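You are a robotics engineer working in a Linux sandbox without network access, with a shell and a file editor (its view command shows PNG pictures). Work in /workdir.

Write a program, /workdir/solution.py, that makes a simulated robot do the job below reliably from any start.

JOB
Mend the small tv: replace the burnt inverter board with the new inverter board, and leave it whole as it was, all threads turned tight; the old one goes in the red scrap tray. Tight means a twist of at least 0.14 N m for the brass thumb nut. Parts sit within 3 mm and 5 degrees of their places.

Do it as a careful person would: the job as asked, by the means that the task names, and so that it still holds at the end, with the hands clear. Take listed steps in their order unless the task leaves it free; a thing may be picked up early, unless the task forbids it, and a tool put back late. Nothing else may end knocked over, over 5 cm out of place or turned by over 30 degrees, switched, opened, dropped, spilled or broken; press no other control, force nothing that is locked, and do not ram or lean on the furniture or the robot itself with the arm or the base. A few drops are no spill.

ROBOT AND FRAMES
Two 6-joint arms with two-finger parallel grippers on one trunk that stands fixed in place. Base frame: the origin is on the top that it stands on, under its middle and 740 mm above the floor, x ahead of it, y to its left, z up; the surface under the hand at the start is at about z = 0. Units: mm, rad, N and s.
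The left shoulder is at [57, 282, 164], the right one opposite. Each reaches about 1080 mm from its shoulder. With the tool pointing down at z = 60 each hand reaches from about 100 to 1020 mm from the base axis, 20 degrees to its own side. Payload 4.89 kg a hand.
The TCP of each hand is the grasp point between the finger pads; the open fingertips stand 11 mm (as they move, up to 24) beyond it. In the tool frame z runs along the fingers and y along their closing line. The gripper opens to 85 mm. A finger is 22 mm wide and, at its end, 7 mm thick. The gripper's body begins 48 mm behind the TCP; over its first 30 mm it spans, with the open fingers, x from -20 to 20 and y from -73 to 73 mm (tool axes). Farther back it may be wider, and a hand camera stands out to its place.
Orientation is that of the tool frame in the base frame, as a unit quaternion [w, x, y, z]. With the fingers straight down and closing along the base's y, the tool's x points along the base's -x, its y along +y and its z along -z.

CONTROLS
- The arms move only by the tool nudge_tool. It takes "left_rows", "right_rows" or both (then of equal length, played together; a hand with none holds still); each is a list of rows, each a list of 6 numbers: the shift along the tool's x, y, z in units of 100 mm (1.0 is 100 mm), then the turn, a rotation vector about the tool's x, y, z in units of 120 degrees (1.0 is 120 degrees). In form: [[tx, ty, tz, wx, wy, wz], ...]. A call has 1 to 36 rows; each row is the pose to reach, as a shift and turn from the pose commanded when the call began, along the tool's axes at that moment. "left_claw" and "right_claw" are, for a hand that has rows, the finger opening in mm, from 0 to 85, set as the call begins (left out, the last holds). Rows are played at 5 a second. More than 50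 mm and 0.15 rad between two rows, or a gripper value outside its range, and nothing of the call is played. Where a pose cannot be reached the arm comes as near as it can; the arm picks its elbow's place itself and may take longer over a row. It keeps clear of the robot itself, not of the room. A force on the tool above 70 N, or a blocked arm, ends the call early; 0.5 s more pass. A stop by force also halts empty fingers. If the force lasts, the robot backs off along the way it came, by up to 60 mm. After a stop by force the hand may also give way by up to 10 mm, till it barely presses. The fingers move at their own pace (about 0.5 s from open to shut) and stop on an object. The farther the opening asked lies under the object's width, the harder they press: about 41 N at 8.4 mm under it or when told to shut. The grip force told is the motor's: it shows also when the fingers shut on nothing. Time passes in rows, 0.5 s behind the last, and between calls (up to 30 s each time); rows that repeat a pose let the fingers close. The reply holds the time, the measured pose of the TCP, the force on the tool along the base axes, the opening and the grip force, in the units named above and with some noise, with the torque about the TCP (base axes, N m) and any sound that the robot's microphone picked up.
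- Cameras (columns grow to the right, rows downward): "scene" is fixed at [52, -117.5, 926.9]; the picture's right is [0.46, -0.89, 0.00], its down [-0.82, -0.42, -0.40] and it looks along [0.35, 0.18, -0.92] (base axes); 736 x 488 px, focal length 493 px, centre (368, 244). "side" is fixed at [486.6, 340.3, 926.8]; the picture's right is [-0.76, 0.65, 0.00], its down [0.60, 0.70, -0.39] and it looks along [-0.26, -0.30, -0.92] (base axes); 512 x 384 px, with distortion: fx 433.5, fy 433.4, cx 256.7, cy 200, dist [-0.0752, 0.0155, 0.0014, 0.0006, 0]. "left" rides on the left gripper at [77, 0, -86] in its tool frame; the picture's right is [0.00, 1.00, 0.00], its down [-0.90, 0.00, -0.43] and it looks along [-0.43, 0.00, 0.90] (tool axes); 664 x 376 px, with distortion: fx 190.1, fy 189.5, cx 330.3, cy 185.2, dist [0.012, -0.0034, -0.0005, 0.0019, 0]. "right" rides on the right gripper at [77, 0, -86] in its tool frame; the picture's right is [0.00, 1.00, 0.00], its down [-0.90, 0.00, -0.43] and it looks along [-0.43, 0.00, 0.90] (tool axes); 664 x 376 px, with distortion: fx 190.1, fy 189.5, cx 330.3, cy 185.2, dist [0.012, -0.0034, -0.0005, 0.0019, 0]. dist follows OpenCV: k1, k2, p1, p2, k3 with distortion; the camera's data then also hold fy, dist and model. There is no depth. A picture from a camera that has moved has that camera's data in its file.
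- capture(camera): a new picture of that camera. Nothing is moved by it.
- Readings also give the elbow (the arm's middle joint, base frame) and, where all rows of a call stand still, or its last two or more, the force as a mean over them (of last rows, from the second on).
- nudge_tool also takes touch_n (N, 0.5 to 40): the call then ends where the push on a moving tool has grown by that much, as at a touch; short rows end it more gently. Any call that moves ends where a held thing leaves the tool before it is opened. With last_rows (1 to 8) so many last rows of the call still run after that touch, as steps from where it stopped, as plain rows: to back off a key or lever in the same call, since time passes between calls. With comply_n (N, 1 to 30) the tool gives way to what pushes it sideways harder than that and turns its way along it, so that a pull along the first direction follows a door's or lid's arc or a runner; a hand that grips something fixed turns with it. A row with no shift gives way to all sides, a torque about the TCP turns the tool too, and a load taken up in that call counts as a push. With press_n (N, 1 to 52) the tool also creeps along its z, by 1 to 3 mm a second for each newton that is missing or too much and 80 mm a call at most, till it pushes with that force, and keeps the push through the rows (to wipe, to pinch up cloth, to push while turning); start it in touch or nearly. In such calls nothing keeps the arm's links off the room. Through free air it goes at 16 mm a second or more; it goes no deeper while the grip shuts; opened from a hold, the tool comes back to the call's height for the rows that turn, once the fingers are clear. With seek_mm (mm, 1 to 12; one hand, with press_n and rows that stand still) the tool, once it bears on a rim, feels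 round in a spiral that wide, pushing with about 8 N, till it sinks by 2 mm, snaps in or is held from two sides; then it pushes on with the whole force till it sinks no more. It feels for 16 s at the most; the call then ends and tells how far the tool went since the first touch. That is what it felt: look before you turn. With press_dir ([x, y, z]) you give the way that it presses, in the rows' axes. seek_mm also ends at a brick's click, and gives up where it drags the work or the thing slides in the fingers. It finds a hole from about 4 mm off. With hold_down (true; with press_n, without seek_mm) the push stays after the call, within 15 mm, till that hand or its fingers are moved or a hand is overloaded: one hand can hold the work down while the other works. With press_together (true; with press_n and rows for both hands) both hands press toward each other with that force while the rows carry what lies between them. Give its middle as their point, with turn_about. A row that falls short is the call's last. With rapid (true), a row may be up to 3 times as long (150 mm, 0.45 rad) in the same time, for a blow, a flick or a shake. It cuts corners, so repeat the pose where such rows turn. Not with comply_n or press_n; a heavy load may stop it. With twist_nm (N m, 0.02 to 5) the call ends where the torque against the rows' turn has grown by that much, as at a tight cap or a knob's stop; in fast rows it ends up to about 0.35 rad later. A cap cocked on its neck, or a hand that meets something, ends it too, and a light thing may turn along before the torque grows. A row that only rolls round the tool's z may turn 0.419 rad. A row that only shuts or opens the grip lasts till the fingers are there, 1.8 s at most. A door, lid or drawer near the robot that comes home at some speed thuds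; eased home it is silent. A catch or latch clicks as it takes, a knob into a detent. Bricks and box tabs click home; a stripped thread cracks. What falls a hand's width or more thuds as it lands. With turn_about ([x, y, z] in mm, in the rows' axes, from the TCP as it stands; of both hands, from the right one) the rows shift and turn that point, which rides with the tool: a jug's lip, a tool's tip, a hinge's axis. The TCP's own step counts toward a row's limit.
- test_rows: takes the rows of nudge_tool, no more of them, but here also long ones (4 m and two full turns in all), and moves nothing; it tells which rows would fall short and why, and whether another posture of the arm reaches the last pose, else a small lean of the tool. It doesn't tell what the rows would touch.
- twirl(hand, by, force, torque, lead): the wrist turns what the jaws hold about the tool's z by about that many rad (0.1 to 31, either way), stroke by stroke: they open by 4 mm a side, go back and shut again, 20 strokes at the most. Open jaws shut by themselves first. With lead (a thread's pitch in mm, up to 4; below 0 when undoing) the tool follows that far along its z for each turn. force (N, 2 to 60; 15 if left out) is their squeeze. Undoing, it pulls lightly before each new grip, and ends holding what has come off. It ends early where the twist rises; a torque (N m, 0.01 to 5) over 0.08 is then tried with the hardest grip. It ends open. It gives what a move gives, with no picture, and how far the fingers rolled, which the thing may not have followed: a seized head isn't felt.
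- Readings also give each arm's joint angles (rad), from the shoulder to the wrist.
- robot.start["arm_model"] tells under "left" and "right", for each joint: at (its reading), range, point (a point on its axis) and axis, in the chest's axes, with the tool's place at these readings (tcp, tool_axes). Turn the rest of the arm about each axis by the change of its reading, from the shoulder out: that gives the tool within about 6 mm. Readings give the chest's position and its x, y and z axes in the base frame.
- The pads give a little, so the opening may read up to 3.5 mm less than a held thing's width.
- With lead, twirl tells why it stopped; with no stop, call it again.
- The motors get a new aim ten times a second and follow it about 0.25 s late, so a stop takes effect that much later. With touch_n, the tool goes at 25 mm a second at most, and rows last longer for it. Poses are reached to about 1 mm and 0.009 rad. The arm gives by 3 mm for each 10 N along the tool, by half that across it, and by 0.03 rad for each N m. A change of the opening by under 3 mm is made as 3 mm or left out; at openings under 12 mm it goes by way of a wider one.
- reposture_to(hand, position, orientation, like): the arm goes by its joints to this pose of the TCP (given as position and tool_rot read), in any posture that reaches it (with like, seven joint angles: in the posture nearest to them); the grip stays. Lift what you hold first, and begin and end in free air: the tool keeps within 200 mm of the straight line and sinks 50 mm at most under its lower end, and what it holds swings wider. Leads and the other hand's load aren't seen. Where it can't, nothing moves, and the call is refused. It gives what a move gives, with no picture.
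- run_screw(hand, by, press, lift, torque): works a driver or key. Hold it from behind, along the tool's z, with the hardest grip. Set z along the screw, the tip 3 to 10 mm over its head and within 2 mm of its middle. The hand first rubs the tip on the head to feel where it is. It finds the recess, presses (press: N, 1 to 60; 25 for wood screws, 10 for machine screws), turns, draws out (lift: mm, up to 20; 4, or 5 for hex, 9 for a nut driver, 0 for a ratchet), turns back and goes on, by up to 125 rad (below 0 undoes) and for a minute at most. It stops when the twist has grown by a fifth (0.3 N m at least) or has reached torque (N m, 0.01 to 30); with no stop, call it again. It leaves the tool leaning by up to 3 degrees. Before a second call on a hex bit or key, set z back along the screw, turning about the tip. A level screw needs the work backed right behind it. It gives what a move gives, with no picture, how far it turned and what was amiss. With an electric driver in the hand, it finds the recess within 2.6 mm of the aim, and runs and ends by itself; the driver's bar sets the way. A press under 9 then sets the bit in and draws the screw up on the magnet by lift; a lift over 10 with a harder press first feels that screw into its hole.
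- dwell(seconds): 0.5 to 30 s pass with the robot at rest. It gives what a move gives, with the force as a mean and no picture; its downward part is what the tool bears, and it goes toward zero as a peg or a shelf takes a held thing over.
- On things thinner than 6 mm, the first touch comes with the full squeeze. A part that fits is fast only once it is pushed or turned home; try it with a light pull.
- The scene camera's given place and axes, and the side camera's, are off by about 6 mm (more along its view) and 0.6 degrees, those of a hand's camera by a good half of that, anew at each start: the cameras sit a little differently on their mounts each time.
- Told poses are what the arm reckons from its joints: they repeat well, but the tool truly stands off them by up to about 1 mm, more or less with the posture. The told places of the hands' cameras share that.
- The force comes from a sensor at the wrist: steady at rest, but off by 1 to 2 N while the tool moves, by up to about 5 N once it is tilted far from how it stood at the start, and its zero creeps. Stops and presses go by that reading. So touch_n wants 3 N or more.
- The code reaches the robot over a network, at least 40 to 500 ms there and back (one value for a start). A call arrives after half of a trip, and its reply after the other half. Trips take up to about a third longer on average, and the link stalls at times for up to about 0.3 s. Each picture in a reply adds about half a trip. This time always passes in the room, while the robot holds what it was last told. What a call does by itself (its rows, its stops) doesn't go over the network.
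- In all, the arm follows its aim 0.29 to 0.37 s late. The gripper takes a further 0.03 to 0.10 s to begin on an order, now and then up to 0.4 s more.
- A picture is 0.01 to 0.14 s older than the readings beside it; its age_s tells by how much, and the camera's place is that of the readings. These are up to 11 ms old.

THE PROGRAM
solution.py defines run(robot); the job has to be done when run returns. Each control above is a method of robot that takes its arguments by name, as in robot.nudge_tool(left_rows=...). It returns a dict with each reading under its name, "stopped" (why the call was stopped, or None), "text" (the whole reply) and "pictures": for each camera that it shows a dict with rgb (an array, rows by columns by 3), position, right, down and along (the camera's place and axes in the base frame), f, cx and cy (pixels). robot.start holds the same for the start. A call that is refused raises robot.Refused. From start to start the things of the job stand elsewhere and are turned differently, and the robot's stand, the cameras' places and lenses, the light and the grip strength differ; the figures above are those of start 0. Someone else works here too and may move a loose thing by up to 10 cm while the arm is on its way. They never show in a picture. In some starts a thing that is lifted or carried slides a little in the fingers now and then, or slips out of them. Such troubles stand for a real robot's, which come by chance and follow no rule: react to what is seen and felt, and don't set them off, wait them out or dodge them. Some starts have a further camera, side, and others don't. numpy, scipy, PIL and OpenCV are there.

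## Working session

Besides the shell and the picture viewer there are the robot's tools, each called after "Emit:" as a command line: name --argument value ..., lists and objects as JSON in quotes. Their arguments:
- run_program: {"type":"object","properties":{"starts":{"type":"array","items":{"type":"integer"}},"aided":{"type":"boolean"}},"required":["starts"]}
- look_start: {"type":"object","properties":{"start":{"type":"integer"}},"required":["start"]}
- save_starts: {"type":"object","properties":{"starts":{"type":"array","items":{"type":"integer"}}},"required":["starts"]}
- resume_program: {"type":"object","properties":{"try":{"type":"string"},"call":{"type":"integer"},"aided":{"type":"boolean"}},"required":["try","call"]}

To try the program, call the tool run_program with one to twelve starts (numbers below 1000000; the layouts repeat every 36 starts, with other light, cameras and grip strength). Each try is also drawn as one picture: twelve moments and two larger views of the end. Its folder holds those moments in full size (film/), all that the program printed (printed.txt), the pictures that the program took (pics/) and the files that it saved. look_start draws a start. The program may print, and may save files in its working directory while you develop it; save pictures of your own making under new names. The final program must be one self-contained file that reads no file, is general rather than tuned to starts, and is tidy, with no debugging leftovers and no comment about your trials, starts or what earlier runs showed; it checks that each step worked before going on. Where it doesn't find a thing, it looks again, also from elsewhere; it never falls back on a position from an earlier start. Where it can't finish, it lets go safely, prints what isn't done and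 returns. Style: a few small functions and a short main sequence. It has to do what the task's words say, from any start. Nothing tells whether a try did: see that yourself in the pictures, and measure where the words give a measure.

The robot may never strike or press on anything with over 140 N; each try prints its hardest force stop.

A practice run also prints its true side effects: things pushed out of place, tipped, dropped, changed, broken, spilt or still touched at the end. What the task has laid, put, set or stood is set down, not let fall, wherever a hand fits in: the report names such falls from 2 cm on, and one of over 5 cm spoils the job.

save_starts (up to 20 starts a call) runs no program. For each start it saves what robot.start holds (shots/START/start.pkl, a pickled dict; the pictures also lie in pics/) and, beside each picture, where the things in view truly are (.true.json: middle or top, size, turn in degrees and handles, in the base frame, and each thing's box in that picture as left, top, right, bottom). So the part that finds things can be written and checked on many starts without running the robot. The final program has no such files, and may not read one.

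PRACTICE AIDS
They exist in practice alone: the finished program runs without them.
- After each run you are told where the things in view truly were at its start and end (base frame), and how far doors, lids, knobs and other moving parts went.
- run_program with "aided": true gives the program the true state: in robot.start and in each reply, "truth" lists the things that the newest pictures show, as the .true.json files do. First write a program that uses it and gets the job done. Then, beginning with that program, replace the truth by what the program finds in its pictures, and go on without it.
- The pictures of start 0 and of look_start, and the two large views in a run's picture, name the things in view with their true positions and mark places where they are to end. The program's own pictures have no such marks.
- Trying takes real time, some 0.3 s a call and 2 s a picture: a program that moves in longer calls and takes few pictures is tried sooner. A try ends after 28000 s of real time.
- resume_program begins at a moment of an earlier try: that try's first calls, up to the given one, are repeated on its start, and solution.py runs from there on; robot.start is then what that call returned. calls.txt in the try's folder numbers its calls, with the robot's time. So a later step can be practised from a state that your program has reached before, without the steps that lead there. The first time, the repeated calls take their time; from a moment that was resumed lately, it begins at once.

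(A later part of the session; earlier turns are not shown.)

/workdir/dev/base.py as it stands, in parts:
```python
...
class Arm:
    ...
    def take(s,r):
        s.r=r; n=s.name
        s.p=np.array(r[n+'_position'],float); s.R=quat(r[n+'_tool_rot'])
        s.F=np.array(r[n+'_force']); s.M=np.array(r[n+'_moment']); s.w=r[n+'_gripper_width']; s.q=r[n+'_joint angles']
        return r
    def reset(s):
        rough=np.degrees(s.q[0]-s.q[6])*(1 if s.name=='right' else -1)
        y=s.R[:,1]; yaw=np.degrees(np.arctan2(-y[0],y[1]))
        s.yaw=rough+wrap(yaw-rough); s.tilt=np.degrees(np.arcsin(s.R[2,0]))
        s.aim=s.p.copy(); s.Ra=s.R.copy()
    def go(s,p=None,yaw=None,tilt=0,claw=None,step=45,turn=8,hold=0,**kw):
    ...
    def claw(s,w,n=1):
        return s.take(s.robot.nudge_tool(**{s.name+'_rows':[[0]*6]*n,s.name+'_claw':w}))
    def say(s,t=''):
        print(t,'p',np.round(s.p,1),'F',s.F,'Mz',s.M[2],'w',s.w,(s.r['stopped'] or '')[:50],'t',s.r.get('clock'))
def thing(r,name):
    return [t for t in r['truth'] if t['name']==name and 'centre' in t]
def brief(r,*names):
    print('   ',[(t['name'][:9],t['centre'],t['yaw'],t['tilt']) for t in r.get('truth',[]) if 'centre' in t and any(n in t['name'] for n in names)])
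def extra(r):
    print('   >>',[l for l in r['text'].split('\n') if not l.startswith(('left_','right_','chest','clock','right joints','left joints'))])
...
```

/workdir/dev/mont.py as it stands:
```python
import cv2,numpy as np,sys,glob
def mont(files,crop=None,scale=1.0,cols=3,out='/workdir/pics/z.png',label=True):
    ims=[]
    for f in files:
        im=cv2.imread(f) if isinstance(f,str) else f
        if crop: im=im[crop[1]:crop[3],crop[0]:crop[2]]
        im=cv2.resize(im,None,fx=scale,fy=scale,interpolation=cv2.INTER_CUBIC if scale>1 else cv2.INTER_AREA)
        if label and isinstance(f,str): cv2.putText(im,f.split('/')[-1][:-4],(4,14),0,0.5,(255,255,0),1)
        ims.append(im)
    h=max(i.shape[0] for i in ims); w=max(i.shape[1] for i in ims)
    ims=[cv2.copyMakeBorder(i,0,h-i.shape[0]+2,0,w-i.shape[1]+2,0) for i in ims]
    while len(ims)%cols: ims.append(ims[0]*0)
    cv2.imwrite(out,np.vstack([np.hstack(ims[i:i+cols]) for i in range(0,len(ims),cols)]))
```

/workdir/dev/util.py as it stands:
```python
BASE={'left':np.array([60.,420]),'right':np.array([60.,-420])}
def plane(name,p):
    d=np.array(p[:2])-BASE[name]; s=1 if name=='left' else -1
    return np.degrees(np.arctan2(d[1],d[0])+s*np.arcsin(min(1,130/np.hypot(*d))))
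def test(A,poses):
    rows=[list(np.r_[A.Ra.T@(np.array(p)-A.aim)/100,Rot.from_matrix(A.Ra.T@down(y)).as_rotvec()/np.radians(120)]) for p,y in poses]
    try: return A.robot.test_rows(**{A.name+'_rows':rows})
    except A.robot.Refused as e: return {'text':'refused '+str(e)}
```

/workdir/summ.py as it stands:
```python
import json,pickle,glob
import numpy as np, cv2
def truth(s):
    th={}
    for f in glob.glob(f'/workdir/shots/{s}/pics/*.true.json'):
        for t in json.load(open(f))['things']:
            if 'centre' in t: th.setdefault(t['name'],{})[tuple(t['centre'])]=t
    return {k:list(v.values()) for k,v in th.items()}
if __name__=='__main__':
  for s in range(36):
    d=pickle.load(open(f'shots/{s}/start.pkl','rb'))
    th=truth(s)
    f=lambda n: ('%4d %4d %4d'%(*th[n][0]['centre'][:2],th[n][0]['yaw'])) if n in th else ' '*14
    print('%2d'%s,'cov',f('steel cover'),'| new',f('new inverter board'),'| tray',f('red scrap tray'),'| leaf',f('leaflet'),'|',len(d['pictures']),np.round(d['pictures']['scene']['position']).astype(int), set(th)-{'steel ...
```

```bash
cd /workdir; python3 summ.py; ls runs/009_start1/pics runs/007_start0/pics | head -100; cat dev/e7.py; cat dev/e5.py; nproc
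```

```text
 0 cov  270  -47  -98 | new  108  137   31 | tray  386  283   88 | leaf  608   73  -97 | 4 [  52 -118  927] set()
 1 cov  200 -219  -87 | new  225  151   98 | tray  400  263  -80 | leaf  576 -150  -76 | 4 [393 656 772] set()
 2 cov  250 -179  -34 | new  138  198  117 | tray  402  168  -88 | leaf  624   -6  -90 | 4 [257 656 644] set()
 3 cov  190 -138  -90 | new  323  279  158 | tray  498  232  -98 | leaf  557 -107  -94 | 4 [  21  -99 1083] set()
 4 cov  142    3  -95 | new  -46  160   73 | tray  277  360  -98 | leaf  469  131  -88 | 4 [ -17 -647  488] set()
 5 cov  150 -105  -80 | new  -83  266  -21 | tray  227  224  -66 | leaf  468   65  -90 | 4 [-442  708 1055] set()
 6 cov  199 -178  -66 | new  154  212  -43 | tray  384  269  -90 | leaf  589  -81 -101 | 4 [102 725 643] set()
 7 cov  245  -79 -124 | new  192  216   96 | tray  355  275  120 | leaf  588  -27  -90 | 4 [ 222  983 1008] set()
 8 cov  156 -137  -95 | new  110   88    0 | tray  350  248 -115 | leaf  522 -119 -104 | 4 [ 540 -840 1216] set()
 9 cov  165 -135  -76 | new   44  247 -112 | tray                | leaf  478  -14  -93 | 4 [367 678 723] set()
10 cov  179 -116  -73 | new  240  173  107 | tray  405  236 -111 | leaf  546 -191  -98 | 4 [589 738 684] set()
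11 cov  236 -241  -21 | new  127  170   34 | tray  366  186  -36 | leaf  619  -83  -90 | 4 [-90 293 920] set()
12 cov  239 -145 -107 | new   79  131   45 | tray  343  169 -112 | leaf  580  -30  -90 | 4 [504 884 902] set()
13 cov  217 -107 -116 | new  145  147 -177 | tray  350  236  -60 | leaf  605  -69  -95 | 4 [ 37 739 656] set()
14 cov  218 -187  -71 | new  133  105  154 | tray  418  238  -63 | leaf  546 -161  -87 | 4 [ 394 -665  990] set()
15 cov  240 -120 -137 | new  152  229  -17 | tray  363  243  -73 | leaf  613   57  -91 | 4 [ 86 708 631] set()
16 cov  229 -160  -92 | new  157  120  138 | tray  408  188 -114 | leaf  551 -177  -85 | 4 [302 730 680] set()
17 cov  164 -142  -96 | new    0  178  -82 | tray  251  168   13 | leaf  474  106  -91 | 4 [-105    9  831] set()
18 cov  154 -147 -100 | new   42  199 -169 | tray  257  249 -101 | leaf  488   25  -99 | 4 [-355 -541  917] set()
19 cov  240 -135 -127 | new  129  153  -51 | tray  434  232  -91 | leaf  623 -118  -89 | 4 [ 522 -638  926] set()
20 cov  270  -25  -29 | new  187  432   52 | tray  416  415  -97 | leaf  623  101  -87 | 4 [ 328 -373  938] set()
21 cov  229 -152  -44 | new  144  291    6 | tray  424  225  -89 | leaf  604   16  -90 | 4 [439 658 793] set()
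22 cov  204 -167 -106 | new  116  146   95 | tray  366  147  -72 | leaf  568  -15  -90 | 4 [ 15 621 651] set()
23 cov  241   47  -98 | new  145  284  -12 | tray  322  456  -63 | leaf  577   34  -94 | 4 [-168 -144  851] set()
24 cov  190  -92  -87 | new   44   85  179 | tray  332  243  -96 | leaf  586    9  -99 | 4 [ 103 -661  703] set()
25 cov  195 -128  -90 | new  170  206 -167 | tray  392  251  -92 | leaf  578  -54  -90 | 4 [564 418 977] set()
26 cov  253  -78 -138 | new   94  189  106 | tray  364  286 -124 | leaf  605  -28  -93 | 4 [ 334 -675  672] set()
27 cov  248 -195  -60 | new  235  118  156 | tray                | leaf  611  -74  -93 | 4 [134 818 644] set()
28 cov  251 -136 -130 | new  161  253  131 | tray  514  210 -106 | leaf  619 -136  -89 | 4 [ 602 1166 1315] set()
29 cov  219 -232  -84 | new  164   79   50 | tray  421  243  -79 | leaf  538 -108  -93 | 4 [140 721 696] set()
30 cov  237 -121  -76 | new  319  151 -168 | tray                | leaf  582   34  -80 | 4 [ 129 -755  658] set()
31 cov  238 -155  -63 | new  123  149   78 | tray  386  226  -83 | leaf  599  -56  -83 | 4 [  58   -1 1078] set()
32 cov  167 -137  -72 | new   70  245 -126 | tray                | leaf  506  -97  -90 | 4 [-103   -1  832] set()
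33 cov  259 -204  -50 | new  141  191   14 | tray  371  161  120 | leaf  606  -95  -90 | 4 [446 626 734] set()
34 cov  226 -220 -105 | new  132  121   61 | tray  471  166    0 | leaf  622 -184  -88 | 4 [230 628 620] set()
35 cov  222 -171  -95 | new  184  102 -168 | tray  390  229 -118 | leaf  598 -143  -82 | 4 [-282  634 1090] set()
runs/007_start0/pics:
197_right.json
197_right.png
199_right.json
199_right.png
204_right.json
204_right.png
207_right.json
207_right.png
210_right.json
210_right.png
213_right.json
213_right.png
215_right.json
215_right.png
219_right.json
219_right.png
222_right.json
222_right.png
226_right.json
226_right.png
228_right.json
228_right.png
230_right.json
230_right.png
232_right.json
232_right.png

runs/009_start1/pics:
000_left.json
000_left.png
000_right.json
000_right.png
000_scene.json
000_scene.png
000_side.json
000_side.png
005_left.json
005_left.png
009_left.json
009_left.png
011_left.json
011_left.png
014_left.json
014_left.png
016_left.json
016_left.png
019_left.json
019_left.png
021_left.json
021_left.png
024_left.json
024_left.png
043_left.json
043_left.png
def polar(name,f,rho,z):
    a=np.radians(f); s=1 if name=='left' else -1
    return [*(BASE[name]+rho*np.array([np.cos(a),np.sin(a)])+s*130*np.array([np.sin(a),-np.cos(a)])),z]
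def main(robot):
    A=Arm(robot,'right'); L=Arm(robot,'left'); cap=lambda: robot.capture(camera='left')
    th=robot.start['truth']
    L.go([*L.aim[:2],400]); A.go([*A.aim[:2],450]); L.go([330,300,400],0); cap()
    A.go(polar('right',30,300,680),30); print('R',A.q)
    L.go([250,0,380],-60); r=cap()
    c=thing(r,'steel cover')[0]; cen=np.array(c['centre'][:2]); print(c)
    f=plane('left',cen); err=[]
    for q,z in [(-135,130),(-45,130),(45,130),(135,130)]:
        L.go([*cen,z],f+q); err.append(L.p-L.aim); cap()
    L.go([*cen,200],c['yaw']); cap()
    L.go([*cen,100],c['yaw']); cap()
    for t in thing(r,'brass thumb nut'):
        p=(*t['centre'][:2],82); g=plane('left',p)
        print(p,test(L,[((*cen,100),(c['yaw']+g-165)/2)]+[(p,g+q) for q in range(-165,166,30)])['text'][:300])
    for k in range(10):
        L.go(L.aim+[0,0,1.5]); err.append(L.p-L.aim)
    print(np.round(err,1).tolist())
    nb=[t for t in th if t['name']=='new inverter board']
    if nb:
        p=np.array(nb[0]['centre'][:2]); g=plane('left',p); L.go([250,100,200],g)
        for o in (0,180):
            yy=g+wrap(nb[0]['yaw']+o-g)
            print(p,o,round(yy-g),test(L,[((250,100,200),(g+yy)/2),((250,100,200),yy),((*p,130),yy),((*p,28),yy)])['text'][:300])
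        L.go([280,180,250],180+g-60 if False else g+150); cap()
def main(robot):
    A=Arm(robot,'right')
    cap=lambda: robot.capture(camera='right')
    yaw=82
    def park(xy,z):
        A.go([xy[0],xy[1],130],yaw); A.go([xy[0],xy[1],z+8])
        r=A.go([xy[0],xy[1],z-8],step=2,touch_n=4); A.say('set')
    c=[269.8,-47.6]
    A.go([*c,110],yaw,claw=70)
    for k in range(3):
        A.go([*c,110]); print(np.round(A.p-A.aim,1),end=' '); A.go([*c,100],step=5); print(np.round(A.p-A.aim,1),A.q)
    for k in range(3):
        A.claw(70); print('still',np.round(A.p-A.aim,1))
    for k in range(6):
        A.go(A.aim+[0.2,0,0]); print('x+',np.round(A.p-A.aim,1))
    for k in range(6):
        A.go(A.aim+[0,0,-0.5]); print('z-',np.round(A.p-A.aim,1))
    A.go([*c,77.5],step=10); A.say('at cover'); A.claw(40); A.say('grip'); cap()
    A.go([*c,110],step=5); A.say('lift'); brief(cap(),'cover','frame')
    park((460,-400),24); cap(); A.claw(70); A.go([460,-400,60]); brief(cap(),'cover'); A.go([460,-400,130])
    A.go([*c,100],yaw,claw=70); cap()
    A.go([*c,63],step=10); A.say('at frame'); A.claw(40); A.say('grip'); cap()
    A.go([*c,110],step=5); A.say('lift'); brief(cap(),'burnt','frame')
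    park((360,-480),24); cap(); A.claw(70); A.go([360,-480,60]); brief(cap(),'frame'); A.go([360,-480,130])
    A.go([*c,95],yaw,claw=70); cap()
    A.go([*c,95],yaw-90); cap()
    A.go([*c,95],yaw-90,-35); cap()
    A.go([*c,100],yaw); cap()
2
```

```bash
cd /workdir/dev; python3 -c "
from mont import *
import glob
f=[]
for s in (1,4,11):
    g=sorted(glob.glob(f'/workdir/runs/009_start{s}/pics/*left.png')); f+=[g[1],g[2],g[7]]
mont(f,cols=3,scale=0.95)
"
```

```text
(no output)
```

View /workdir/pics/z.png

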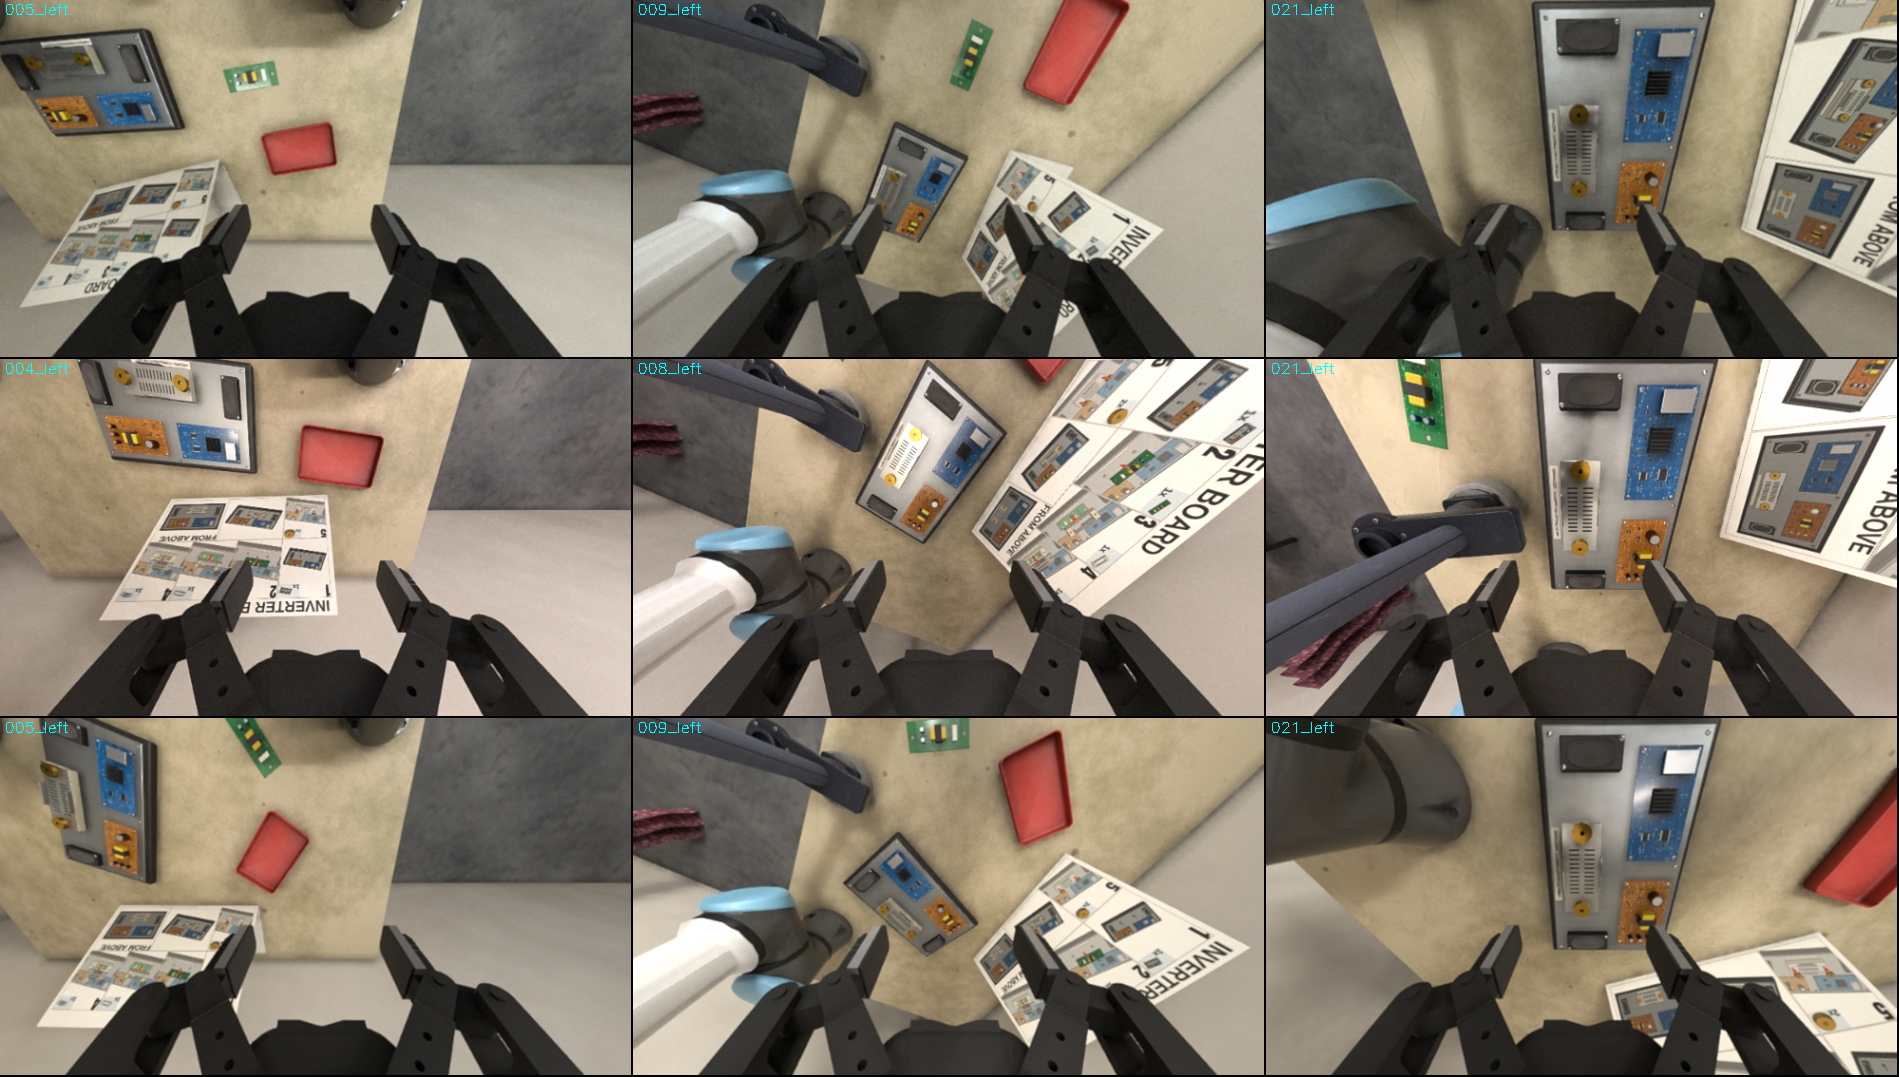

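```bash
cd /workdir; tail -5 runs/007_start0/calls.txt | cut -c1-200; cat > dev/e8.py <<'E'
def main(robot):
    A=Arm(robot,'right'); A.say('begin')
    cap=lambda: robot.capture(camera='right')
    yaw=82; c=np.array([269.8,-47.6])
    A.go([*A.aim[:2],120],claw=44); A.go([*c,120],yaw); cap()
    A.go([*c,64.5],step=10,touch_n=6); A.say('at board'); A.claw(10); A.say('grip'); brief(cap(),'burnt')
    A.go([*c,100],step=5); A.say('lift'); brief(cap(),'burnt')
    for off in [(0,0),(1,0),(2,0),(3,0),(0,2),(0,-3)]:
        p=c+off
        A.go([*p,98],yaw); A.go([*p,58],yaw,step=4,touch_n=6); A.say(str(off)); brief(cap(),'burnt','telev')
        A.go([*A.aim[:2],100],yaw,step=8)
    A.go([*c,98],yaw); A.go([*c,58],yaw,step=4,touch_n=6); A.say('home'); A.claw(44); A.go([*c,120],yaw,claw=70); brief(cap(),'burnt','telev')
    for name,xy,z,seat in (('insulating frame',(361,-480),24.5,63),('steel cover',(459,-401),23,77)):
        A.go([*xy,120],yaw,claw=70); t=thing(cap(),name)[0]; xy=t['centre'][:2]; y=yaw+(t['yaw']-yaw+90)%180-90
        A.go([*xy,z],y,step=15,touch_n=6); A.say('at '+name); A.claw(40); A.say('grip')
        A.go([*xy,120],y); A.go([*c,120],yaw); A.go([*c,100],yaw); t=thing(cap(),name)[0]; print(t)
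        p=A.aim[:2]+c-t['centre'][:2]; y=yaw-((t['yaw']-yaw+90)%180-90)
        A.go([*p,98],y); A.go([*p,seat-8],y,step=4,touch_n=6); A.say('seat'); A.claw(70); A.go([*p,120],yaw); brief(cap(),name,'telev')
    A.go([301,-330,120],yaw,claw=36); brief(cap(),'nut')
E
cat dev/base.py dev/util.py dev/e8.py > solution.py
```

```text
202 445.9 s capture
203 447.6 s nudge_tool
204 447.7 s capture
205 451.0 s nudge_tool
206 451.1 s capture
```

Emit:
resume_program --try "007_start0" --call 205 --aided true

```text
start 0: the program ran to its end; ended at 532 s after 65 calls; force stops 0; side effects: none; picture: runs/010_start0/film.png
truly, at the start (base frame, mm): small television middle [320.0, -55.0, 32.0], turned -98.0 degrees; new inverter board middle [108.0, 137.0, 7.0], turned 31.0 degrees; insulating frame middle [270.0, -47.0, 46.0], turned -98.0 degrees; steel cover middle [270.0, -47.0, 59.0], turned -98.0 degrees; brass thumb nut middle [278.0, 4.0, 61.0], turned -98.0 degrees; brass thumb nut middle [263.0, -99.0, 61.0], turned -98.0 degrees; red scrap tray top [386.0, 283.0, 4.0], turned 88.0 degrees; leaflet middle [608.0, 73.0, 133.0], turned -97.0 degrees; red scrap tray middle [386.0, 283.0, 13.0], turned 88.0 degrees
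truly, at the end (base frame, mm): small television middle [320.0, -55.0, 32.0], turned -98.0 degrees; new inverter board middle [108.0, 137.0, 7.0], turned 31.0 degrees; insulating frame middle [270.0, -48.0, 46.0], turned -98.0 degrees; steel cover middle [270.0, -48.0, 59.0], turned -98.0 degrees; brass thumb nut middle [301.0, -330.0, 7.0], turned 82.0 degrees; brass thumb nut middle [361.0, -330.0, 7.0], turned 111.0 degrees; burnt inverter board middle [270.0, -48.0, 44.0], turned -98.0 degrees; red scrap tray top [386.0, 283.0, 4.0], turned 88.0 degrees; leaflet middle [608.0, 73.0, 133.0], turned -97.0 degrees; red scrap tray middle [386.0, 283.0, 13.0], turned 88.0 degrees
0, 0)]
(1, 0) p [270.9 -46.9  64.9] F [-0.1  0.3  0.9] Mz -0.01 w 25.9 stopped in row 10 (right hand): the force on the t t 469.1
    [('small tel', [320.0, -55.0, 32.0], -98.0, 0), ('burnt inv', [271.0, -48.0, 44.0], -98.0, 0)]
(2, 0) p [271.  -48.   64.8] F [-0.6 -0.8  1. ] Mz 0.0 w 25.9 stopped in row 10 (right hand): the force on the t t 474.5
    [('small tel', [320.0, -55.0, 32.0], -98.0, 0), ('burnt inv', [271.0, -49.0, 44.0], -98.0, 0)]
(3, 0) p [273.4 -47.7  92. ] F [0.5 0.3 0.4] Mz 0.0 w 25.9 stopped in row 4 (right hand): the force on the to t 478.4
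    [('small tel', [320.0, -55.0, 32.0], -98.0, 0), ('burnt inv', [273.0, -48.0, 72.0], -98.0, 0)]
(0, 2) p [269.9 -46.2  90.9] F [0. 0. 0.] Mz -0.01 w 25.9 stopped in row 4 (right hand): the force on the to t 481.7
    [('small tel', [320.0, -55.0, 32.0], -98.0, 0), ('burnt inv', [270.0, -47.0, 71.0], -98.0, 0)]
(0, -3) p [269.9 -49.8  91.9] F [0.5 0.1 1.7] Mz 0.0 w 25.9 stopped in row 4 (right hand): the force on the to t 485.1
    [('small tel', [320.0, -55.0, 32.0], -98.0, 0), ('burnt inv', [270.0, -50.0, 72.0], -98.0, 0)]
home p [269.7 -47.5  64.6] F [-0.1  0.   0.6] Mz -0.01 w 25.9 stopped in row 10 (right hand): the force on the t t 489.9
    [('small tel', [320.0, -55.0, 32.0], -98.0, 0), ('burnt inv', [270.0, -48.0, 44.0], -98.0, 0)]
at insulating frame p [ 361.1 -480.4   26. ] F [0.6 0.7 1.1] Mz -0.01 w 70.7  t 499.4
grip p [ 361.1 -480.4   26.2] F [0.2 0.4 1.9] Mz -0.01 w 50.0  t 500.5
{'name': 'insulating frame', 'centre': [270.0, -47.0, 81.0], 'size': [124.0, 50.0, 15.0], 'yaw': -98.0, 'tilt': 0, 'foot_top_z': [74.0, 89.0]}
seat p [269.8 -48.9  64.6] F [ 0.6 -0.7  1.1] Mz 0.0 w 50.0 stopped in row 11 (right hand): the force on the t t 509.1
    [('small tel', [320.0, -55.0, 32.0], -98.0, 0), ('insulatin', [270.0, -48.0, 46.0], -98.0, 0)]
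at steel cover p [ 459.8 -400.5   22.8] F [0.1 0.7 1.2] Mz -0.01 w 70.0  t 518.5
grip p [ 459.6 -400.5   23. ] F [0.3 0.8 1. ] Mz -0.01 w 50.0  t 519.6
{'name': 'steel cover', 'centre': [269.0, -48.0, 83.0], 'size': [124.0, 50.0, 11.0], 'yaw': -98.0, 'tilt': 0, 'foot_top_z': [77.0, 89.0]}
seat p [270.3 -46.7  76.6] F [0.3 0.1 0.8] Mz 0.02 w 50.0 stopped in row 8 (right hand): the force on the to t 527.5
    [('small tel', [320.0, -55.0, 32.0], -98.0, 0), ('steel cov', [270.0, -48.0, 59.0], -98.0, 0)]
    [('brass thu', [301.0, -330.0, 7.0], 82.0, 0), ('brass thu', [361.0, -330.0, 7.0], 111.0, 0)]
real 64 {'nudge_tool': (48, 52.4), 'capture': (17, 11.0)}
```

```bash
cd /workdir; tail -3 runs/010_start0/calls.txt | cut -c1-200; cat > dev/e9.py <<'E'
def main(robot):
    A=Arm(robot,'right'); A.say('begin')
    cap=lambda: robot.capture(camera='right')
    yaw=82; c=np.array([269.8,-47.6]); u=np.array([np.cos(np.radians(-98)),np.sin(np.radians(-98))])
    for xy,stud,mode in (((301,-330),c+52*u,0),((361,-330),c-52*u,1)):
        A.go([*xy,110],yaw,claw=36); A.go([*xy,27],step=15,touch_n=6); A.claw(12); A.say('grip')
        A.go([*xy,110]); A.go([*stud,110]); brief(cap(),'nut')
        if mode==1:
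            for off in [(1,0),(2,0),(3,0),(0,4)]:
                A.go([*(stud+off),96],yaw); A.go([*(stud+off),80],yaw,step=2,touch_n=5); A.say(str(off)); brief(cap(),'nut'); A.go([*A.aim[:2],96],yaw)
        A.go([*stud,96],yaw); A.go([*stud,80],yaw,step=2,touch_n=5); A.say('touch'); brief(cap(),'nut')
        if mode==0:
            r=A.take(robot.twirl(hand='right',by=3.0,lead=0.8,torque=0.2)); A.say('tw'); extra(r); brief(cap(),'nut')
            for k in range(5):
                r=A.take(robot.twirl(hand='right',by=20,lead=0.8,torque=0.2)); A.say('tw'); extra(r); brief(cap(),'nut')
                if r['stopped'] or 'twist' in r['text']: break
            A.reset(); A.go([*A.aim[:2],120],claw=36); A.go(None,yaw)
        else:
            A.go([*stud,96],yaw); A.go(None,yaw-0)
            print(A.q)
E
cat dev/base.py dev/util.py dev/e9.py > solution.py
```

```text
268 529.5 s capture
269 531.6 s nudge_tool
270 531.7 s capture
```

Emit:
resume_program --try "010_start0" --call 270 --aided true

```text
start 0: the program ran to its end; ended at 747 s after 46 calls; force stops 0; side effects: iv nut1 is still touched; picture: runs/011_start0/film.png
truly, at the start (base frame, mm): small television middle [320.0, -55.0, 32.0], turned -98.0 degrees; new inverter board middle [108.0, 137.0, 7.0], turned 31.0 degrees; insulating frame middle [270.0, -47.0, 46.0], turned -98.0 degrees; steel cover middle [270.0, -47.0, 59.0], turned -98.0 degrees; brass thumb nut middle [278.0, 4.0, 61.0], turned -98.0 degrees; brass thumb nut middle [263.0, -99.0, 61.0], turned -98.0 degrees; red scrap tray top [386.0, 283.0, 4.0], turned 88.0 degrees; leaflet middle [608.0, 73.0, 133.0], turned -97.0 degrees; red scrap tray middle [386.0, 283.0, 13.0], turned 88.0 degrees
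truly, at the end (base frame, mm): small television middle [319.0, -55.0, 32.0], turned -98.0 degrees; new inverter board middle [108.0, 137.0, 7.0], turned 31.0 degrees; insulating frame middle [269.0, -49.0, 46.0], turned -98.0 degrees; steel cover middle [269.0, -48.0, 59.0], turned -98.0 degrees; brass thumb nut middle [262.0, -100.0, 61.0], turned -118.0 degrees; brass thumb nut middle [277.0, 4.0, 75.0], turned 111.0 degrees; burnt inverter board middle [269.0, -48.0, 44.0], turned -98.0 degrees; red scrap tray top [386.0, 283.0, 4.0], turned 88.0 degrees; leaflet middle [608.0, 73.0, 133.0], turned -97.0 degrees; red scrap tray middle [386.0, 283.0, 13.0], turned 88.0 degrees
 row 5 (right hand): the force on the to t 543.4
    [('brass thu', [263.0, -98.0, 70.0], 82.0, 1), ('brass thu', [361.0, -330.0, 7.0], 111.0, 0)]
tw p [262.2 -99.2  90.6] F [0.6 0.1 0.4] Mz 0.0 w 34.3  t 552.1
   >> ['fingers rolled: 3.002', 'strokes: 2']
    [('brass thu', [263.0, -99.0, 66.0], -90.0, 0), ('brass thu', [361.0, -330.0, 7.0], 111.0, 0)]
tw p [262.9 -99.7  87.8] F [ 0.9 -0.1  0.7] Mz 0.01 w 34.3  t 612.2
   >> ['fingers rolled: 16.057', 'strokes: 6']
    [('brass thu', [263.0, -99.0, 64.0], 70.0, 0), ('brass thu', [361.0, -330.0, 7.0], 111.0, 0)]
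tw p [262.7 -99.2  85.2] F [-0.1 -0.3 -0.1] Mz 0.0 w 34.3  t 672.2
   >> ['fingers rolled: 15.708', 'strokes: 6']
    [('brass thu', [262.0, -99.0, 62.0], -109.0, 0), ('brass thu', [361.0, -330.0, 7.0], 111.0, 0)]
tw p [262.6 -99.7  83.4] F [0.7 0.3 0.3] Mz 0.0 w 34.3 the twist at the wrist rose to the torque asked fo t 714.9
   >> ['fingers rolled: 6.301', 'strokes: 5', 'stopped: the twist at the wrist rose to the torque asked for']
    [('brass thu', [262.0, -99.0, 61.0], -118.0, 0), ('brass thu', [361.0, -330.0, 7.0], 111.0, 0)]
grip p [ 361.1 -329.8   27.3] F [1.4 0.4 0.4] Mz 0.0 w 22.0  t 724.8
    [('brass thu', [262.0, -99.0, 61.0], -118.0, 0), ('brass thu', [276.0, 4.0, 89.0], 112.0, 1)]
(1, 0) p [277.7   4.1  88.2] F [-0.8 -1.1 -1.1] Mz -0.01 w 22.0 stopped in row 5 (right hand): the force on the to t 730.9
    [('brass thu', [262.0, -99.0, 61.0], -118.0, 0), ('brass thu', [278.0, 4.0, 69.0], 112.0, 0)]
(2, 0) p [278.9   3.7  90.6] F [ 0.2 -0.3  0.9] Mz 0.01 w 22.0 stopped in row 6 (right hand): the force on the to t 734.5
    [('brass thu', [262.0, -99.0, 61.0], -118.0, 0), ('brass thu', [279.0, 4.0, 70.0], 112.0, 0)]
(3, 0) p [280.6   4.5  91.6] F [ 0.7 -0.1  0.5] Mz 0.0 w 22.0 stopped in row 5 (right hand): the force on the to t 737.9
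    [('brass thu', [262.0, -99.0, 61.0], -118.0, 0), ('brass thu', [281.0, 4.0, 71.0], 112.0, 1)]
(0, 4) p [276.5   7.   91.3] F [ 0.6  0.  -0.1] Mz 0.0 w 22.0 stopped in row 5 (right hand): the force on the to t 741.2
    [('brass thu', [262.0, -99.0, 61.0], -118.0, 0), ('brass thu', [276.0, 7.0, 71.0], 112.0, 0)]
touch p [277.5   3.7  86.9] F [ 0.1  0.  -0.4] Mz 0.02 w 22.0 stopped in row 7 (right hand): the force on the to t 745.0
    [('brass thu', [262.0, -99.0, 61.0], -118.0, 0), ('brass thu', [277.0, 4.0, 66.0], 112.0, 0)]
[0.812, 0.124, 0.0, 2.133, 2.262, 1.569, -0.611]
real 211 {'nudge_tool': (30, 33.1), 'capture': (12, 8.6), 'twirl': (4, 169.0)}
```

```bash
cd /workdir; tail -3 runs/011_start0/calls.txt | cut -c1-200; cat > dev/e10.py <<'E'
def main(robot):
    A=Arm(robot,'right'); A.say('begin')
    cap=lambda: robot.capture(camera='right')
    yaw=82; c=np.array([269.3,-48.0]); u=np.array([np.cos(np.radians(-98)),np.sin(np.radians(-98))])
    stud=c-52*u
    for off in [(2,0),(0,-3)]:
        A.go([*(stud+off),96],yaw); A.go([*(stud+off),80],yaw,step=2,touch_n=5); A.say(str(off))
        r=A.go(None,yaw,hold=2,press_n=6,seek_mm=4); A.say('seek'); extra(r); brief(cap(),'nut','telev')
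        if off[0]: A.go([*A.aim[:2],96],yaw)
    A.claw(36); A.go([*A.aim[:2],110],yaw); brief(cap(),'nut')
    stud=c+52*u
    A.go([*stud,110],yaw); A.go([*stud,82],yaw,step=10); A.claw(10); A.say('grip')
    out=[]
    for k in range(14):
        A.go(None,A.yaw-1,hold=2); out.append((round(A.M[2],3)))
        if abs(A.M[2])>.3: break
    print(out); brief(cap(),'nut'); extra(A.r)
    A.claw(36); A.go(None,yaw); A.claw(10); out=[]
    for k in range(24):
        A.go(None,A.yaw+1.5,hold=2); out.append((round(A.M[2],3)))
    print(out); brief(cap(),'nut')
    out=[]
    for k in range(40):
        A.go(None,A.yaw-1.5,hold=2); out.append((round(A.M[2],3)))
        if abs(A.M[2])>.3: break
    print(out); brief(cap(),'nut')
    A.claw(36); A.go([*stud,110],yaw)
E
cat dev/base.py dev/util.py dev/e10.py > solution.py
```

```text
314 745.1 s capture
315 746.0 s nudge_tool
316 746.9 s nudge_tool
```

Emit:
resume_program --try "011_start0" --call 316 --aided true

```text
start 0: the program ran to its end; ended at 878 s after 101 calls; force stops 0; side effects: none; picture: runs/012_start0/film.png
truly, at the start (base frame, mm): small television middle [320.0, -55.0, 32.0], turned -98.0 degrees; new inverter board middle [108.0, 137.0, 7.0], turned 31.0 degrees; insulating frame middle [270.0, -47.0, 46.0], turned -98.0 degrees; steel cover middle [270.0, -47.0, 59.0], turned -98.0 degrees; brass thumb nut middle [278.0, 4.0, 61.0], turned -98.0 degrees; brass thumb nut middle [263.0, -99.0, 61.0], turned -98.0 degrees; red scrap tray top [386.0, 283.0, 4.0], turned 88.0 degrees; leaflet middle [608.0, 73.0, 133.0], turned -97.0 degrees; red scrap tray middle [386.0, 283.0, 13.0], turned 88.0 degrees
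truly, at the end (base frame, mm): small television middle [318.0, -56.0, 32.0], turned -98.0 degrees; new inverter board middle [108.0, 137.0, 7.0], turned 31.0 degrees; insulating frame middle [268.0, -49.0, 46.0], turned -98.0 degrees; steel cover middle [268.0, -49.0, 59.0], turned -98.0 degrees; brass thumb nut middle [261.0, -101.0, 61.0], turned -136.0 degrees; brass thumb nut middle [275.0, 2.0, 66.0], turned 112.0 degrees; burnt inverter board middle [268.0, -49.0, 44.0], turned -98.0 degrees; red scrap tray top [386.0, 283.0, 4.0], turned 88.0 degrees; leaflet middle [608.0, 73.0, 133.0], turned -97.0 degrees; red scrap tray middle [386.0, 283.0, 13.0], turned 88.0 degrees
 ] Mz 0.01 w 22.0 stopped in row 5 (right hand): the force on the to t 758.4
seek p [275.2   2.7  87.4] F [ 0.   0.  -0.2] Mz 0.01 w 22.0 stopped in row 3 (right hand): it sank and bears a t 765.6
   >> ['the right tool went since the first touch: [-1.5, 2.6, -4.5]', 'stopped in row 3 (right hand): it sank and bears again, or is held from two sides; the commanded pose is now the measured one']
    [('small tel', [317.0, -56.0, 32.0], -98.0, 0), ('brass thu', [261.0, -101.0, 61.0], -118.0, 0), ('brass thu', [275.0, 2.0, 66.0], 112.0, 0)]
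    [('brass thu', [261.0, -101.0, 61.0], -118.0, 0), ('brass thu', [275.0, 2.0, 66.0], 112.0, 0)]
grip p [261.  -99.4  82. ] F [-1.4  0.7  0.1] Mz 0.02 w 22.8  t 771.4
[np.float64(0.18), np.float64(0.11), np.float64(0.16), np.float64(0.09), np.float64(0.16), np.float64(0.24), np.float64(0.17), np.float64(0.11), np.float64(0.13), np.float64(0.09), np.float64(0.14), np.float64(0.15), np.float64(0.08), np.float64(0.1)]
    [('brass thu', [261.0, -101.0, 61.0], -125.0, 0), ('brass thu', [275.0, 2.0, 66.0], 112.0, 0)]
   >> []
[np.float64(-0.1), np.float64(-0.12), np.float64(-0.06), np.float64(-0.15), np.float64(-0.15), np.float64(-0.09), np.float64(-0.1), np.float64(-0.09), np.float64(-0.11), np.float64(-0.14), np.float64(-0.11), np.float64(-0.08), np.float64(-0.05), np.float64(-0.06), np.float64(-0.04), np.float64(-0.05), np.float64(-0.08), np.float64(-0.04), np.float64(-0.05), np.float64(-0.04), np.float64(-0.07), np.float64(-0.04), np.float64(-0.04), np.float64(-0.05)]
    [('brass thu', [261.0, -101.0, 62.0], -94.0, 0), ('brass thu', [275.0, 2.0, 66.0], 112.0, 0)]
[np.float64(0.04), np.float64(0.04), np.float64(0.04), np.float64(0.07), np.float64(0.07), np.float64(0.07), np.float64(0.07), np.float64(0.07), np.float64(0.07), np.float64(0.08), np.float64(0.06), np.float64(0.13), np.float64(0.14), np.float64(0.14), np.float64(0.15), np.float64(0.16), np.float64(0.08), np.float64(0.17), np.float64(0.2), np.float64(0.19), np.float64(0.15), np.float64(0.16), np.float64(0.18), np.float64(0.27), np.float64(0.16), np.float64(0.25), np.float64(0.21), np.float64(0.24), np.float64(0.17), np.float64(0.25), np.float64(0.29), np.float64(0.17), np.float64(0.21), np.float64(0.2), np.float64(0.24), np.float64(0.13), np.float64(0.22), np.float64(0.18), np.float64(0.2), np.float64(0.22)]
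    [('brass thu', [261.0, -101.0, 61.0], -136.0, 0), ('brass thu', [275.0, 2.0, 66.0], 112.0, 0)]
real 179 {'nudge_tool': (95, 173.4), 'capture': (6, 5.3)}
```

```bash
cd /workdir; tail -1 runs/012_start0/calls.txt | cut -c1-200; cat > dev/e11.py <<'E'
def main(robot):
    A=Arm(robot,'right'); A.say('begin')
    cap=lambda: robot.capture(camera='right')
    yaw=82; stud=np.array([261,-100.6])
    A.go([*stud,110],yaw,claw=34); A.go([*stud,82],yaw,step=10); A.claw(10)
    r=A.go(None,yaw+60,turn=10); A.claw(34); A.go(None,yaw); brief(cap(),'nut')
    for tq in (0.2,0.25,0.3,0.4,0.5,0.7):
        r=A.take(robot.twirl(hand='right',by=3,lead=0.8,torque=tq)); A.say(tq); extra(r); brief(cap(),'nut','telev')
    A.reset(); A.go([*stud,110])
E
cat dev/base.py dev/util.py dev/e11.py > solution.py
```

```text
417 878.2 s nudge_tool
```

Emit:
resume_program --try "012_start0" --call 417 --aided true

```text
start 0: the program ran to its end; ended at 1011 s after 20 calls; force stops 0; side effects: none; picture: runs/013_start0/film.png
truly, at the start (base frame, mm): small television middle [320.0, -55.0, 32.0], turned -98.0 degrees; new inverter board middle [108.0, 137.0, 7.0], turned 31.0 degrees; insulating frame middle [270.0, -47.0, 46.0], turned -98.0 degrees; steel cover middle [270.0, -47.0, 59.0], turned -98.0 degrees; brass thumb nut middle [278.0, 4.0, 61.0], turned -98.0 degrees; brass thumb nut middle [263.0, -99.0, 61.0], turned -98.0 degrees; red scrap tray top [386.0, 283.0, 4.0], turned 88.0 degrees; leaflet middle [608.0, 73.0, 133.0], turned -97.0 degrees; red scrap tray middle [386.0, 283.0, 13.0], turned 88.0 degrees
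truly, at the end (base frame, mm): small television middle [317.0, -56.0, 32.0], turned -98.0 degrees; new inverter board middle [108.0, 137.0, 7.0], turned 31.0 degrees; insulating frame middle [268.0, -50.0, 46.0], turned -98.0 degrees; steel cover middle [268.0, -49.0, 59.0], turned -98.0 degrees; brass thumb nut middle [261.0, -101.0, 61.0], turned -139.0 degrees; brass thumb nut middle [275.0, 2.0, 66.0], turned 112.0 degrees; burnt inverter board middle [268.0, -49.0, 44.0], turned -98.0 degrees; red scrap tray top [386.0, 283.0, 4.0], turned 88.0 degrees; leaflet middle [608.0, 73.0, 133.0], turned -97.0 degrees; red scrap tray middle [386.0, 283.0, 13.0], turned 88.0 degrees
begin p [261.9 -99.3 109.4] F [-0.1  0.4 -0.1] Mz 0.0 w 35.7  t 878.2
    [('brass thu', [261.0, -101.0, 61.0], -101.0, 0), ('brass thu', [275.0, 2.0, 66.0], 112.0, 0)]
0.2 p [ 261.2 -101.    82.3] F [ 0.2 -0.2  0. ] Mz 0.02 w 34.3 the twist at the wrist rose to the torque asked fo t 899.1
   >> ['fingers rolled: 0.0', 'strokes: 2', 'stopped: the twist at the wrist rose to the torque asked for']
    [('small tel', [318.0, -56.0, 32.0], -98.0, 0), ('brass thu', [261.0, -101.0, 61.0], -115.0, 0), ('brass thu', [275.0, 2.0, 66.0], 112.0, 0)]
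0.25 p [ 261.3 -100.6   82.1] F [-0.6  0.   0.6] Mz 0.01 w 34.3 the twist at the wrist rose to the torque asked fo t 910.8
   >> ['fingers rolled: 0.0', 'strokes: 2', 'stopped: the twist at the wrist rose to the torque asked for']
    [('small tel', [318.0, -56.0, 32.0], -98.0, 0), ('brass thu', [261.0, -101.0, 61.0], -126.0, 0), ('brass thu', [275.0, 2.0, 66.0], 112.0, 0)]
0.3 p [ 261.5 -100.5   82.1] F [1.3 0.2 0.3] Mz 0.0 w 34.3 the twist at the wrist rose to the torque asked fo t 922.7
   >> ['fingers rolled: 0.0', 'strokes: 2', 'stopped: the twist at the wrist rose to the torque asked for']
    [('small tel', [318.0, -56.0, 32.0], -98.0, 0), ('brass thu', [261.0, -101.0, 61.0], -132.0, 0), ('brass thu', [275.0, 2.0, 66.0], 112.0, 0)]
0.4 p [ 261.5 -101.2   81.3] F [ 0.5 -0.2  0.1] Mz 0.0 w 33.6  t 949.3
   >> ['fingers rolled: 3.002', 'strokes: 4']
    [('small tel', [318.0, -56.0, 32.0], -98.0, 0), ('brass thu', [261.0, -101.0, 61.0], -139.0, 0), ('brass thu', [275.0, 2.0, 66.0], 112.0, 0)]
0.5 p [ 260.8 -101.1   81.2] F [-0.3 -0.7  0.4] Mz 0.0 w 34.6  t 967.1
   >> ['fingers rolled: 3.002', 'strokes: 3']
    [('small tel', [317.0, -56.0, 32.0], -98.0, 0), ('brass thu', [261.0, -101.0, 61.0], -140.0, 0), ('brass thu', [275.0, 2.0, 66.0], 112.0, 0)]
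0.7 p [ 261.3 -101.    79.8] F [-0.2 -0.5  0. ] Mz 0.0 w 34.3  t 1009.8
   >> ['fingers rolled: 3.002', 'strokes: 6']
    [('small tel', [317.0, -56.0, 32.0], -98.0, 0), ('brass thu', [261.0, -101.0, 61.0], -139.0, 0), ('brass thu', [275.0, 2.0, 66.0], 112.0, 0)]
real 146 {'nudge_tool': (7, 8.4), 'capture': (7, 5.1), 'twirl': (6, 132.1)}
```

```bash
cd /workdir; cat dev/e6.py; cut -c1-330 runs/008_start0/printed.txt | head -70; grep -n twirl dev/e*.py | cut -c1-200
```

```text
BASE={'left':np.array([60.,420]),'right':np.array([60.,-420])}
def plane(name,p):
    d=np.array(p[:2])-BASE[name]; s=1 if name=='left' else -1
    return np.degrees(np.arctan2(d[1],d[0])+s*np.arcsin(min(1,130/np.hypot(*d))))
def test(A,poses):
    rows=[list(np.r_[A.Ra.T@(np.array(p)-A.aim)/100,Rot.from_matrix(A.Ra.T@down(y)).as_rotvec()/np.radians(120)]) for p,y in poses]
    try: return A.robot.test_rows(**{A.name+'_rows':rows})
    except A.robot.Refused as e: return {'text':'refused '+str(e)}
def main(robot):
    A=Arm(robot,'right'); L=Arm(robot,'left')
    L.go([*L.aim[:2],400]); A.go([*A.aim[:2],400]); L.go([400,330,400],0); A.go([330,-200,400],0)
    robot.capture(camera='right'); robot.capture(camera='left')
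    A.go([330,-200,150],150)
    for p in [(203,-271,82),(224,-284,82),(187,-223,82),(152,-189,82),(138,-49,82),(147,55,82),(141,-54,82),(190,-280,82)]:
        f=plane('right',p)
        r=test(A,[((330,-200,150),f+160)]+[(p,f-q) for q in range(-160,161,20)])
        print(p,round(np.hypot(*(p[:2]-BASE['right']))),r['text'][:600])
    print(r.keys())
    A.go([330,-200,300],90)
    for f in (0,30,60,90,120,150):
        a=np.radians(f); L.go([60+330*np.cos(a)+130*np.sin(a),420+330*np.sin(a)-130*np.cos(a),550],f)
    L.say(); print(L.q)
    A.go([170,170,380],90); robot.capture(camera='right'); robot.capture(camera='scene'); robot.capture(camera='side')
    A.go([200,0,200],90); robot.capture(camera='right')
    A.go([200,0,150],180); robot.capture(camera='right')
    A.go([200,150,150],90)
    for (x,y,yw) in [(44,85,179),(110,88,0),(-46,160,73),(0,178,-82),(-83,266,-21),(187,432,52),(144,291,6),(44,247,-112),(79,131,45)]:
        f=plane('right',(x,y))
        for o in (0,180):
            yy=f+wrap(yw+o-f)
            r=test(A,[((200,150,150),(90+yy)/2),((200,150,150),yy),((x,y,150),yy),((x,y,28),yy)])
            print((x,y,yw+o),'q7',round(f-yy),r['text'][:300])
(203, -271, 82) 207 right hand would fall short: row 5, 6, 7, 8, 9, 10, 11, 12, 13, 14, 15, 16, 17, 18 (row 5: the arm would meet the robot's body; short by 0.0 mm and 0.192 rad; another posture of the arm reaches the last pose)
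(224, -284, 82) 213 right hand would fall short: row 9, 10, 11, 12, 13, 14, 15, 16, 17, 18 (row 9: the arm would meet the robot's body; short by 0.0 mm and 0.14 rad; another posture of the arm reaches the last pose)
(187, -223, 82) 234 right hand would fall short: row 13, 14, 15, 16, 17, 18 (row 13: joint 6 at its end (1 is at the shoulder); short by 2.0 mm and 2.182 rad; another posture of the arm reaches the last pose)
(152, -189, 82) 249 right hand would fall short: row 1, 2, 14, 15, 16, 17, 18 (row 1: joint 6 at its end (1 is at the shoulder); short by 2.0 mm and 0.07 rad; another posture of the arm reaches the last pose)
(138, -49, 82) 379 right hand would fall short: row 1, 2, 15, 16, 17, 18 (row 1: joint 6 at its end (1 is at the shoulder); short by 1.0 mm and 0.454 rad; another posture of the arm reaches the last pose)
(147, 55, 82) 483 right hand would fall short: row 1, 2, 15, 16, 17, 18 (row 1: joint 6 at its end (1 is at the shoulder); short by 1.0 mm and 0.559 rad; another posture of the arm reaches the last pose)
(141, -54, 82) 375 right hand would fall short: row 1, 2, 15, 16, 17, 18 (row 1: joint 6 at its end (1 is at the shoulder); short by 1.0 mm and 0.436 rad; another posture of the arm reaches the last pose)
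(190, -280, 82) 191 right hand would fall short: row 2, 3, 4, 5, 6, 7, 8, 9, 10, 11, 12, 13, 14, 15, 16, 17, 18 (row 2: the arm would meet the robot's body; short by 8.0 mm and 0.0 rad; no clear posture reaches the last pose from here; it does with the tool turned by [-0.244, -0.105, 0.0] rad about the base axes)
dict_keys(['stopped', 'text', 'right hand would fall short', 'pictures'])
 p [-160.3  698.   551.4] F [-0.1  0.5 -0.4] Mz -0.01 w 85.0  t 24.1
[-2.627, -0.234, 0.0, 1.22, 0.986, 1.573, -0.01]
(44, 85, 179) q7 -102 right hand would fall short: row 4 (row 4: the arm would meet the robot's body; short by 33.0 mm and 0.0 rad; no clear posture reaches the last pose from here)
(44, 85, 359) q7 78 right hand would fall short: row 4 (row 4: the arm would meet the robot's body; short by 33.0 mm and 0.0 rad; no clear posture reaches the last pose from here)
(110, 88, 0) q7 70 every row is in reach
(110, 88, 180) q7 -110 every row is in reach
(-46, 160, 73) q7 15 right hand would fall short: row 3, 4 (row 3: the arm would meet the robot's body; short by 43.0 mm and 0.0 rad; no clear posture reaches the last pose from here; it does with the tool turned by [-0.07, -0.244, 0.0] rad about the base axes)
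(-46, 160, 253) q7 -165 right hand would fall short: row 2, 3, 4 (row 2: joint 6 at its end (1 is at the shoulder); short by 2.0 mm and 0.244 rad; no clear posture reaches the last pose from here; it does with the tool turned by [0.07, 0.244, 0.0] rad about the base axes)
(0, 178, -82) q7 165 every row is in reach
(0, 178, 98) q7 -15 every row is in reach
(-83, 266, -21) q7 112 every row is in reach
(-83, 266, 159) q7 -68 every row is in reach
(187, 432, 52) q7 21 right hand would fall short: row 3, 4 (row 3: the arm would meet the other arm; short by 96.0 mm and 0.0 rad; no clear posture reaches the last pose from here)
(187, 432, 232) q7 -159 right hand would fall short: row 3, 4 (row 3: the arm would meet the other arm; short by 96.0 mm and 0.0 rad; no clear posture reaches the last pose from here)
(144, 291, 6) q7 67 right hand would fall short: row 4 (row 4: the arm would meet the robot's body; short by 48.0 mm and 0.0 rad; no clear posture reaches the last pose from here; it does with the tool turned by [0.157, 0.209, 0.0] rad about the base axes)
(144, 291, 186) q7 -113 right hand would fall short: row 4 (row 4: the arm would meet the robot's body; short by 48.0 mm and 0.0 rad; no clear posture reaches the last pose from here; it does with the tool turned by [0.262, 0.035, 0.0] rad about the base axes)
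(44, 247, -112) q7 -168 right hand would fall short: row 2, 3 (row 2: joint 6 at its end (1 is at the shoulder); short by 1.0 mm and 0.157 rad; another posture of the arm reaches the last pose)
(44, 247, 68) q7 12 every row is in reach
(79, 131, 45) q7 29 every row is in reach
(79, 131, 225) q7 -151 every row is in reach
real 40 {'nudge_tool': (16, 21.9), 'capture': (7, 5.4), 'test_rows': (26, 13.2)}
dev/e11.py:8:        r=A.take(robot.twirl(hand='right',by=3,lead=0.8,torque=tq)); A.say(tq); extra(r); brief(cap(),'nut','telev')
dev/e2.py:22:            r=A.take(robot.twirl(hand='right',by=-15,force=40,lead=-1.0)); A.say('twirl'); extra(r); print(A.q)
dev/e9.py:13:            r=A.take(robot.twirl(hand='right',by=3.0,lead=0.8,torque=0.2)); A.say('tw'); extra(r); brief(cap(),'nut')
dev/e9.py:15:                r=A.take(robot.twirl(hand='right',by=20,lead=0.8,torque=0.2)); A.say('tw'); extra(r); brief(cap(),'nut')
```

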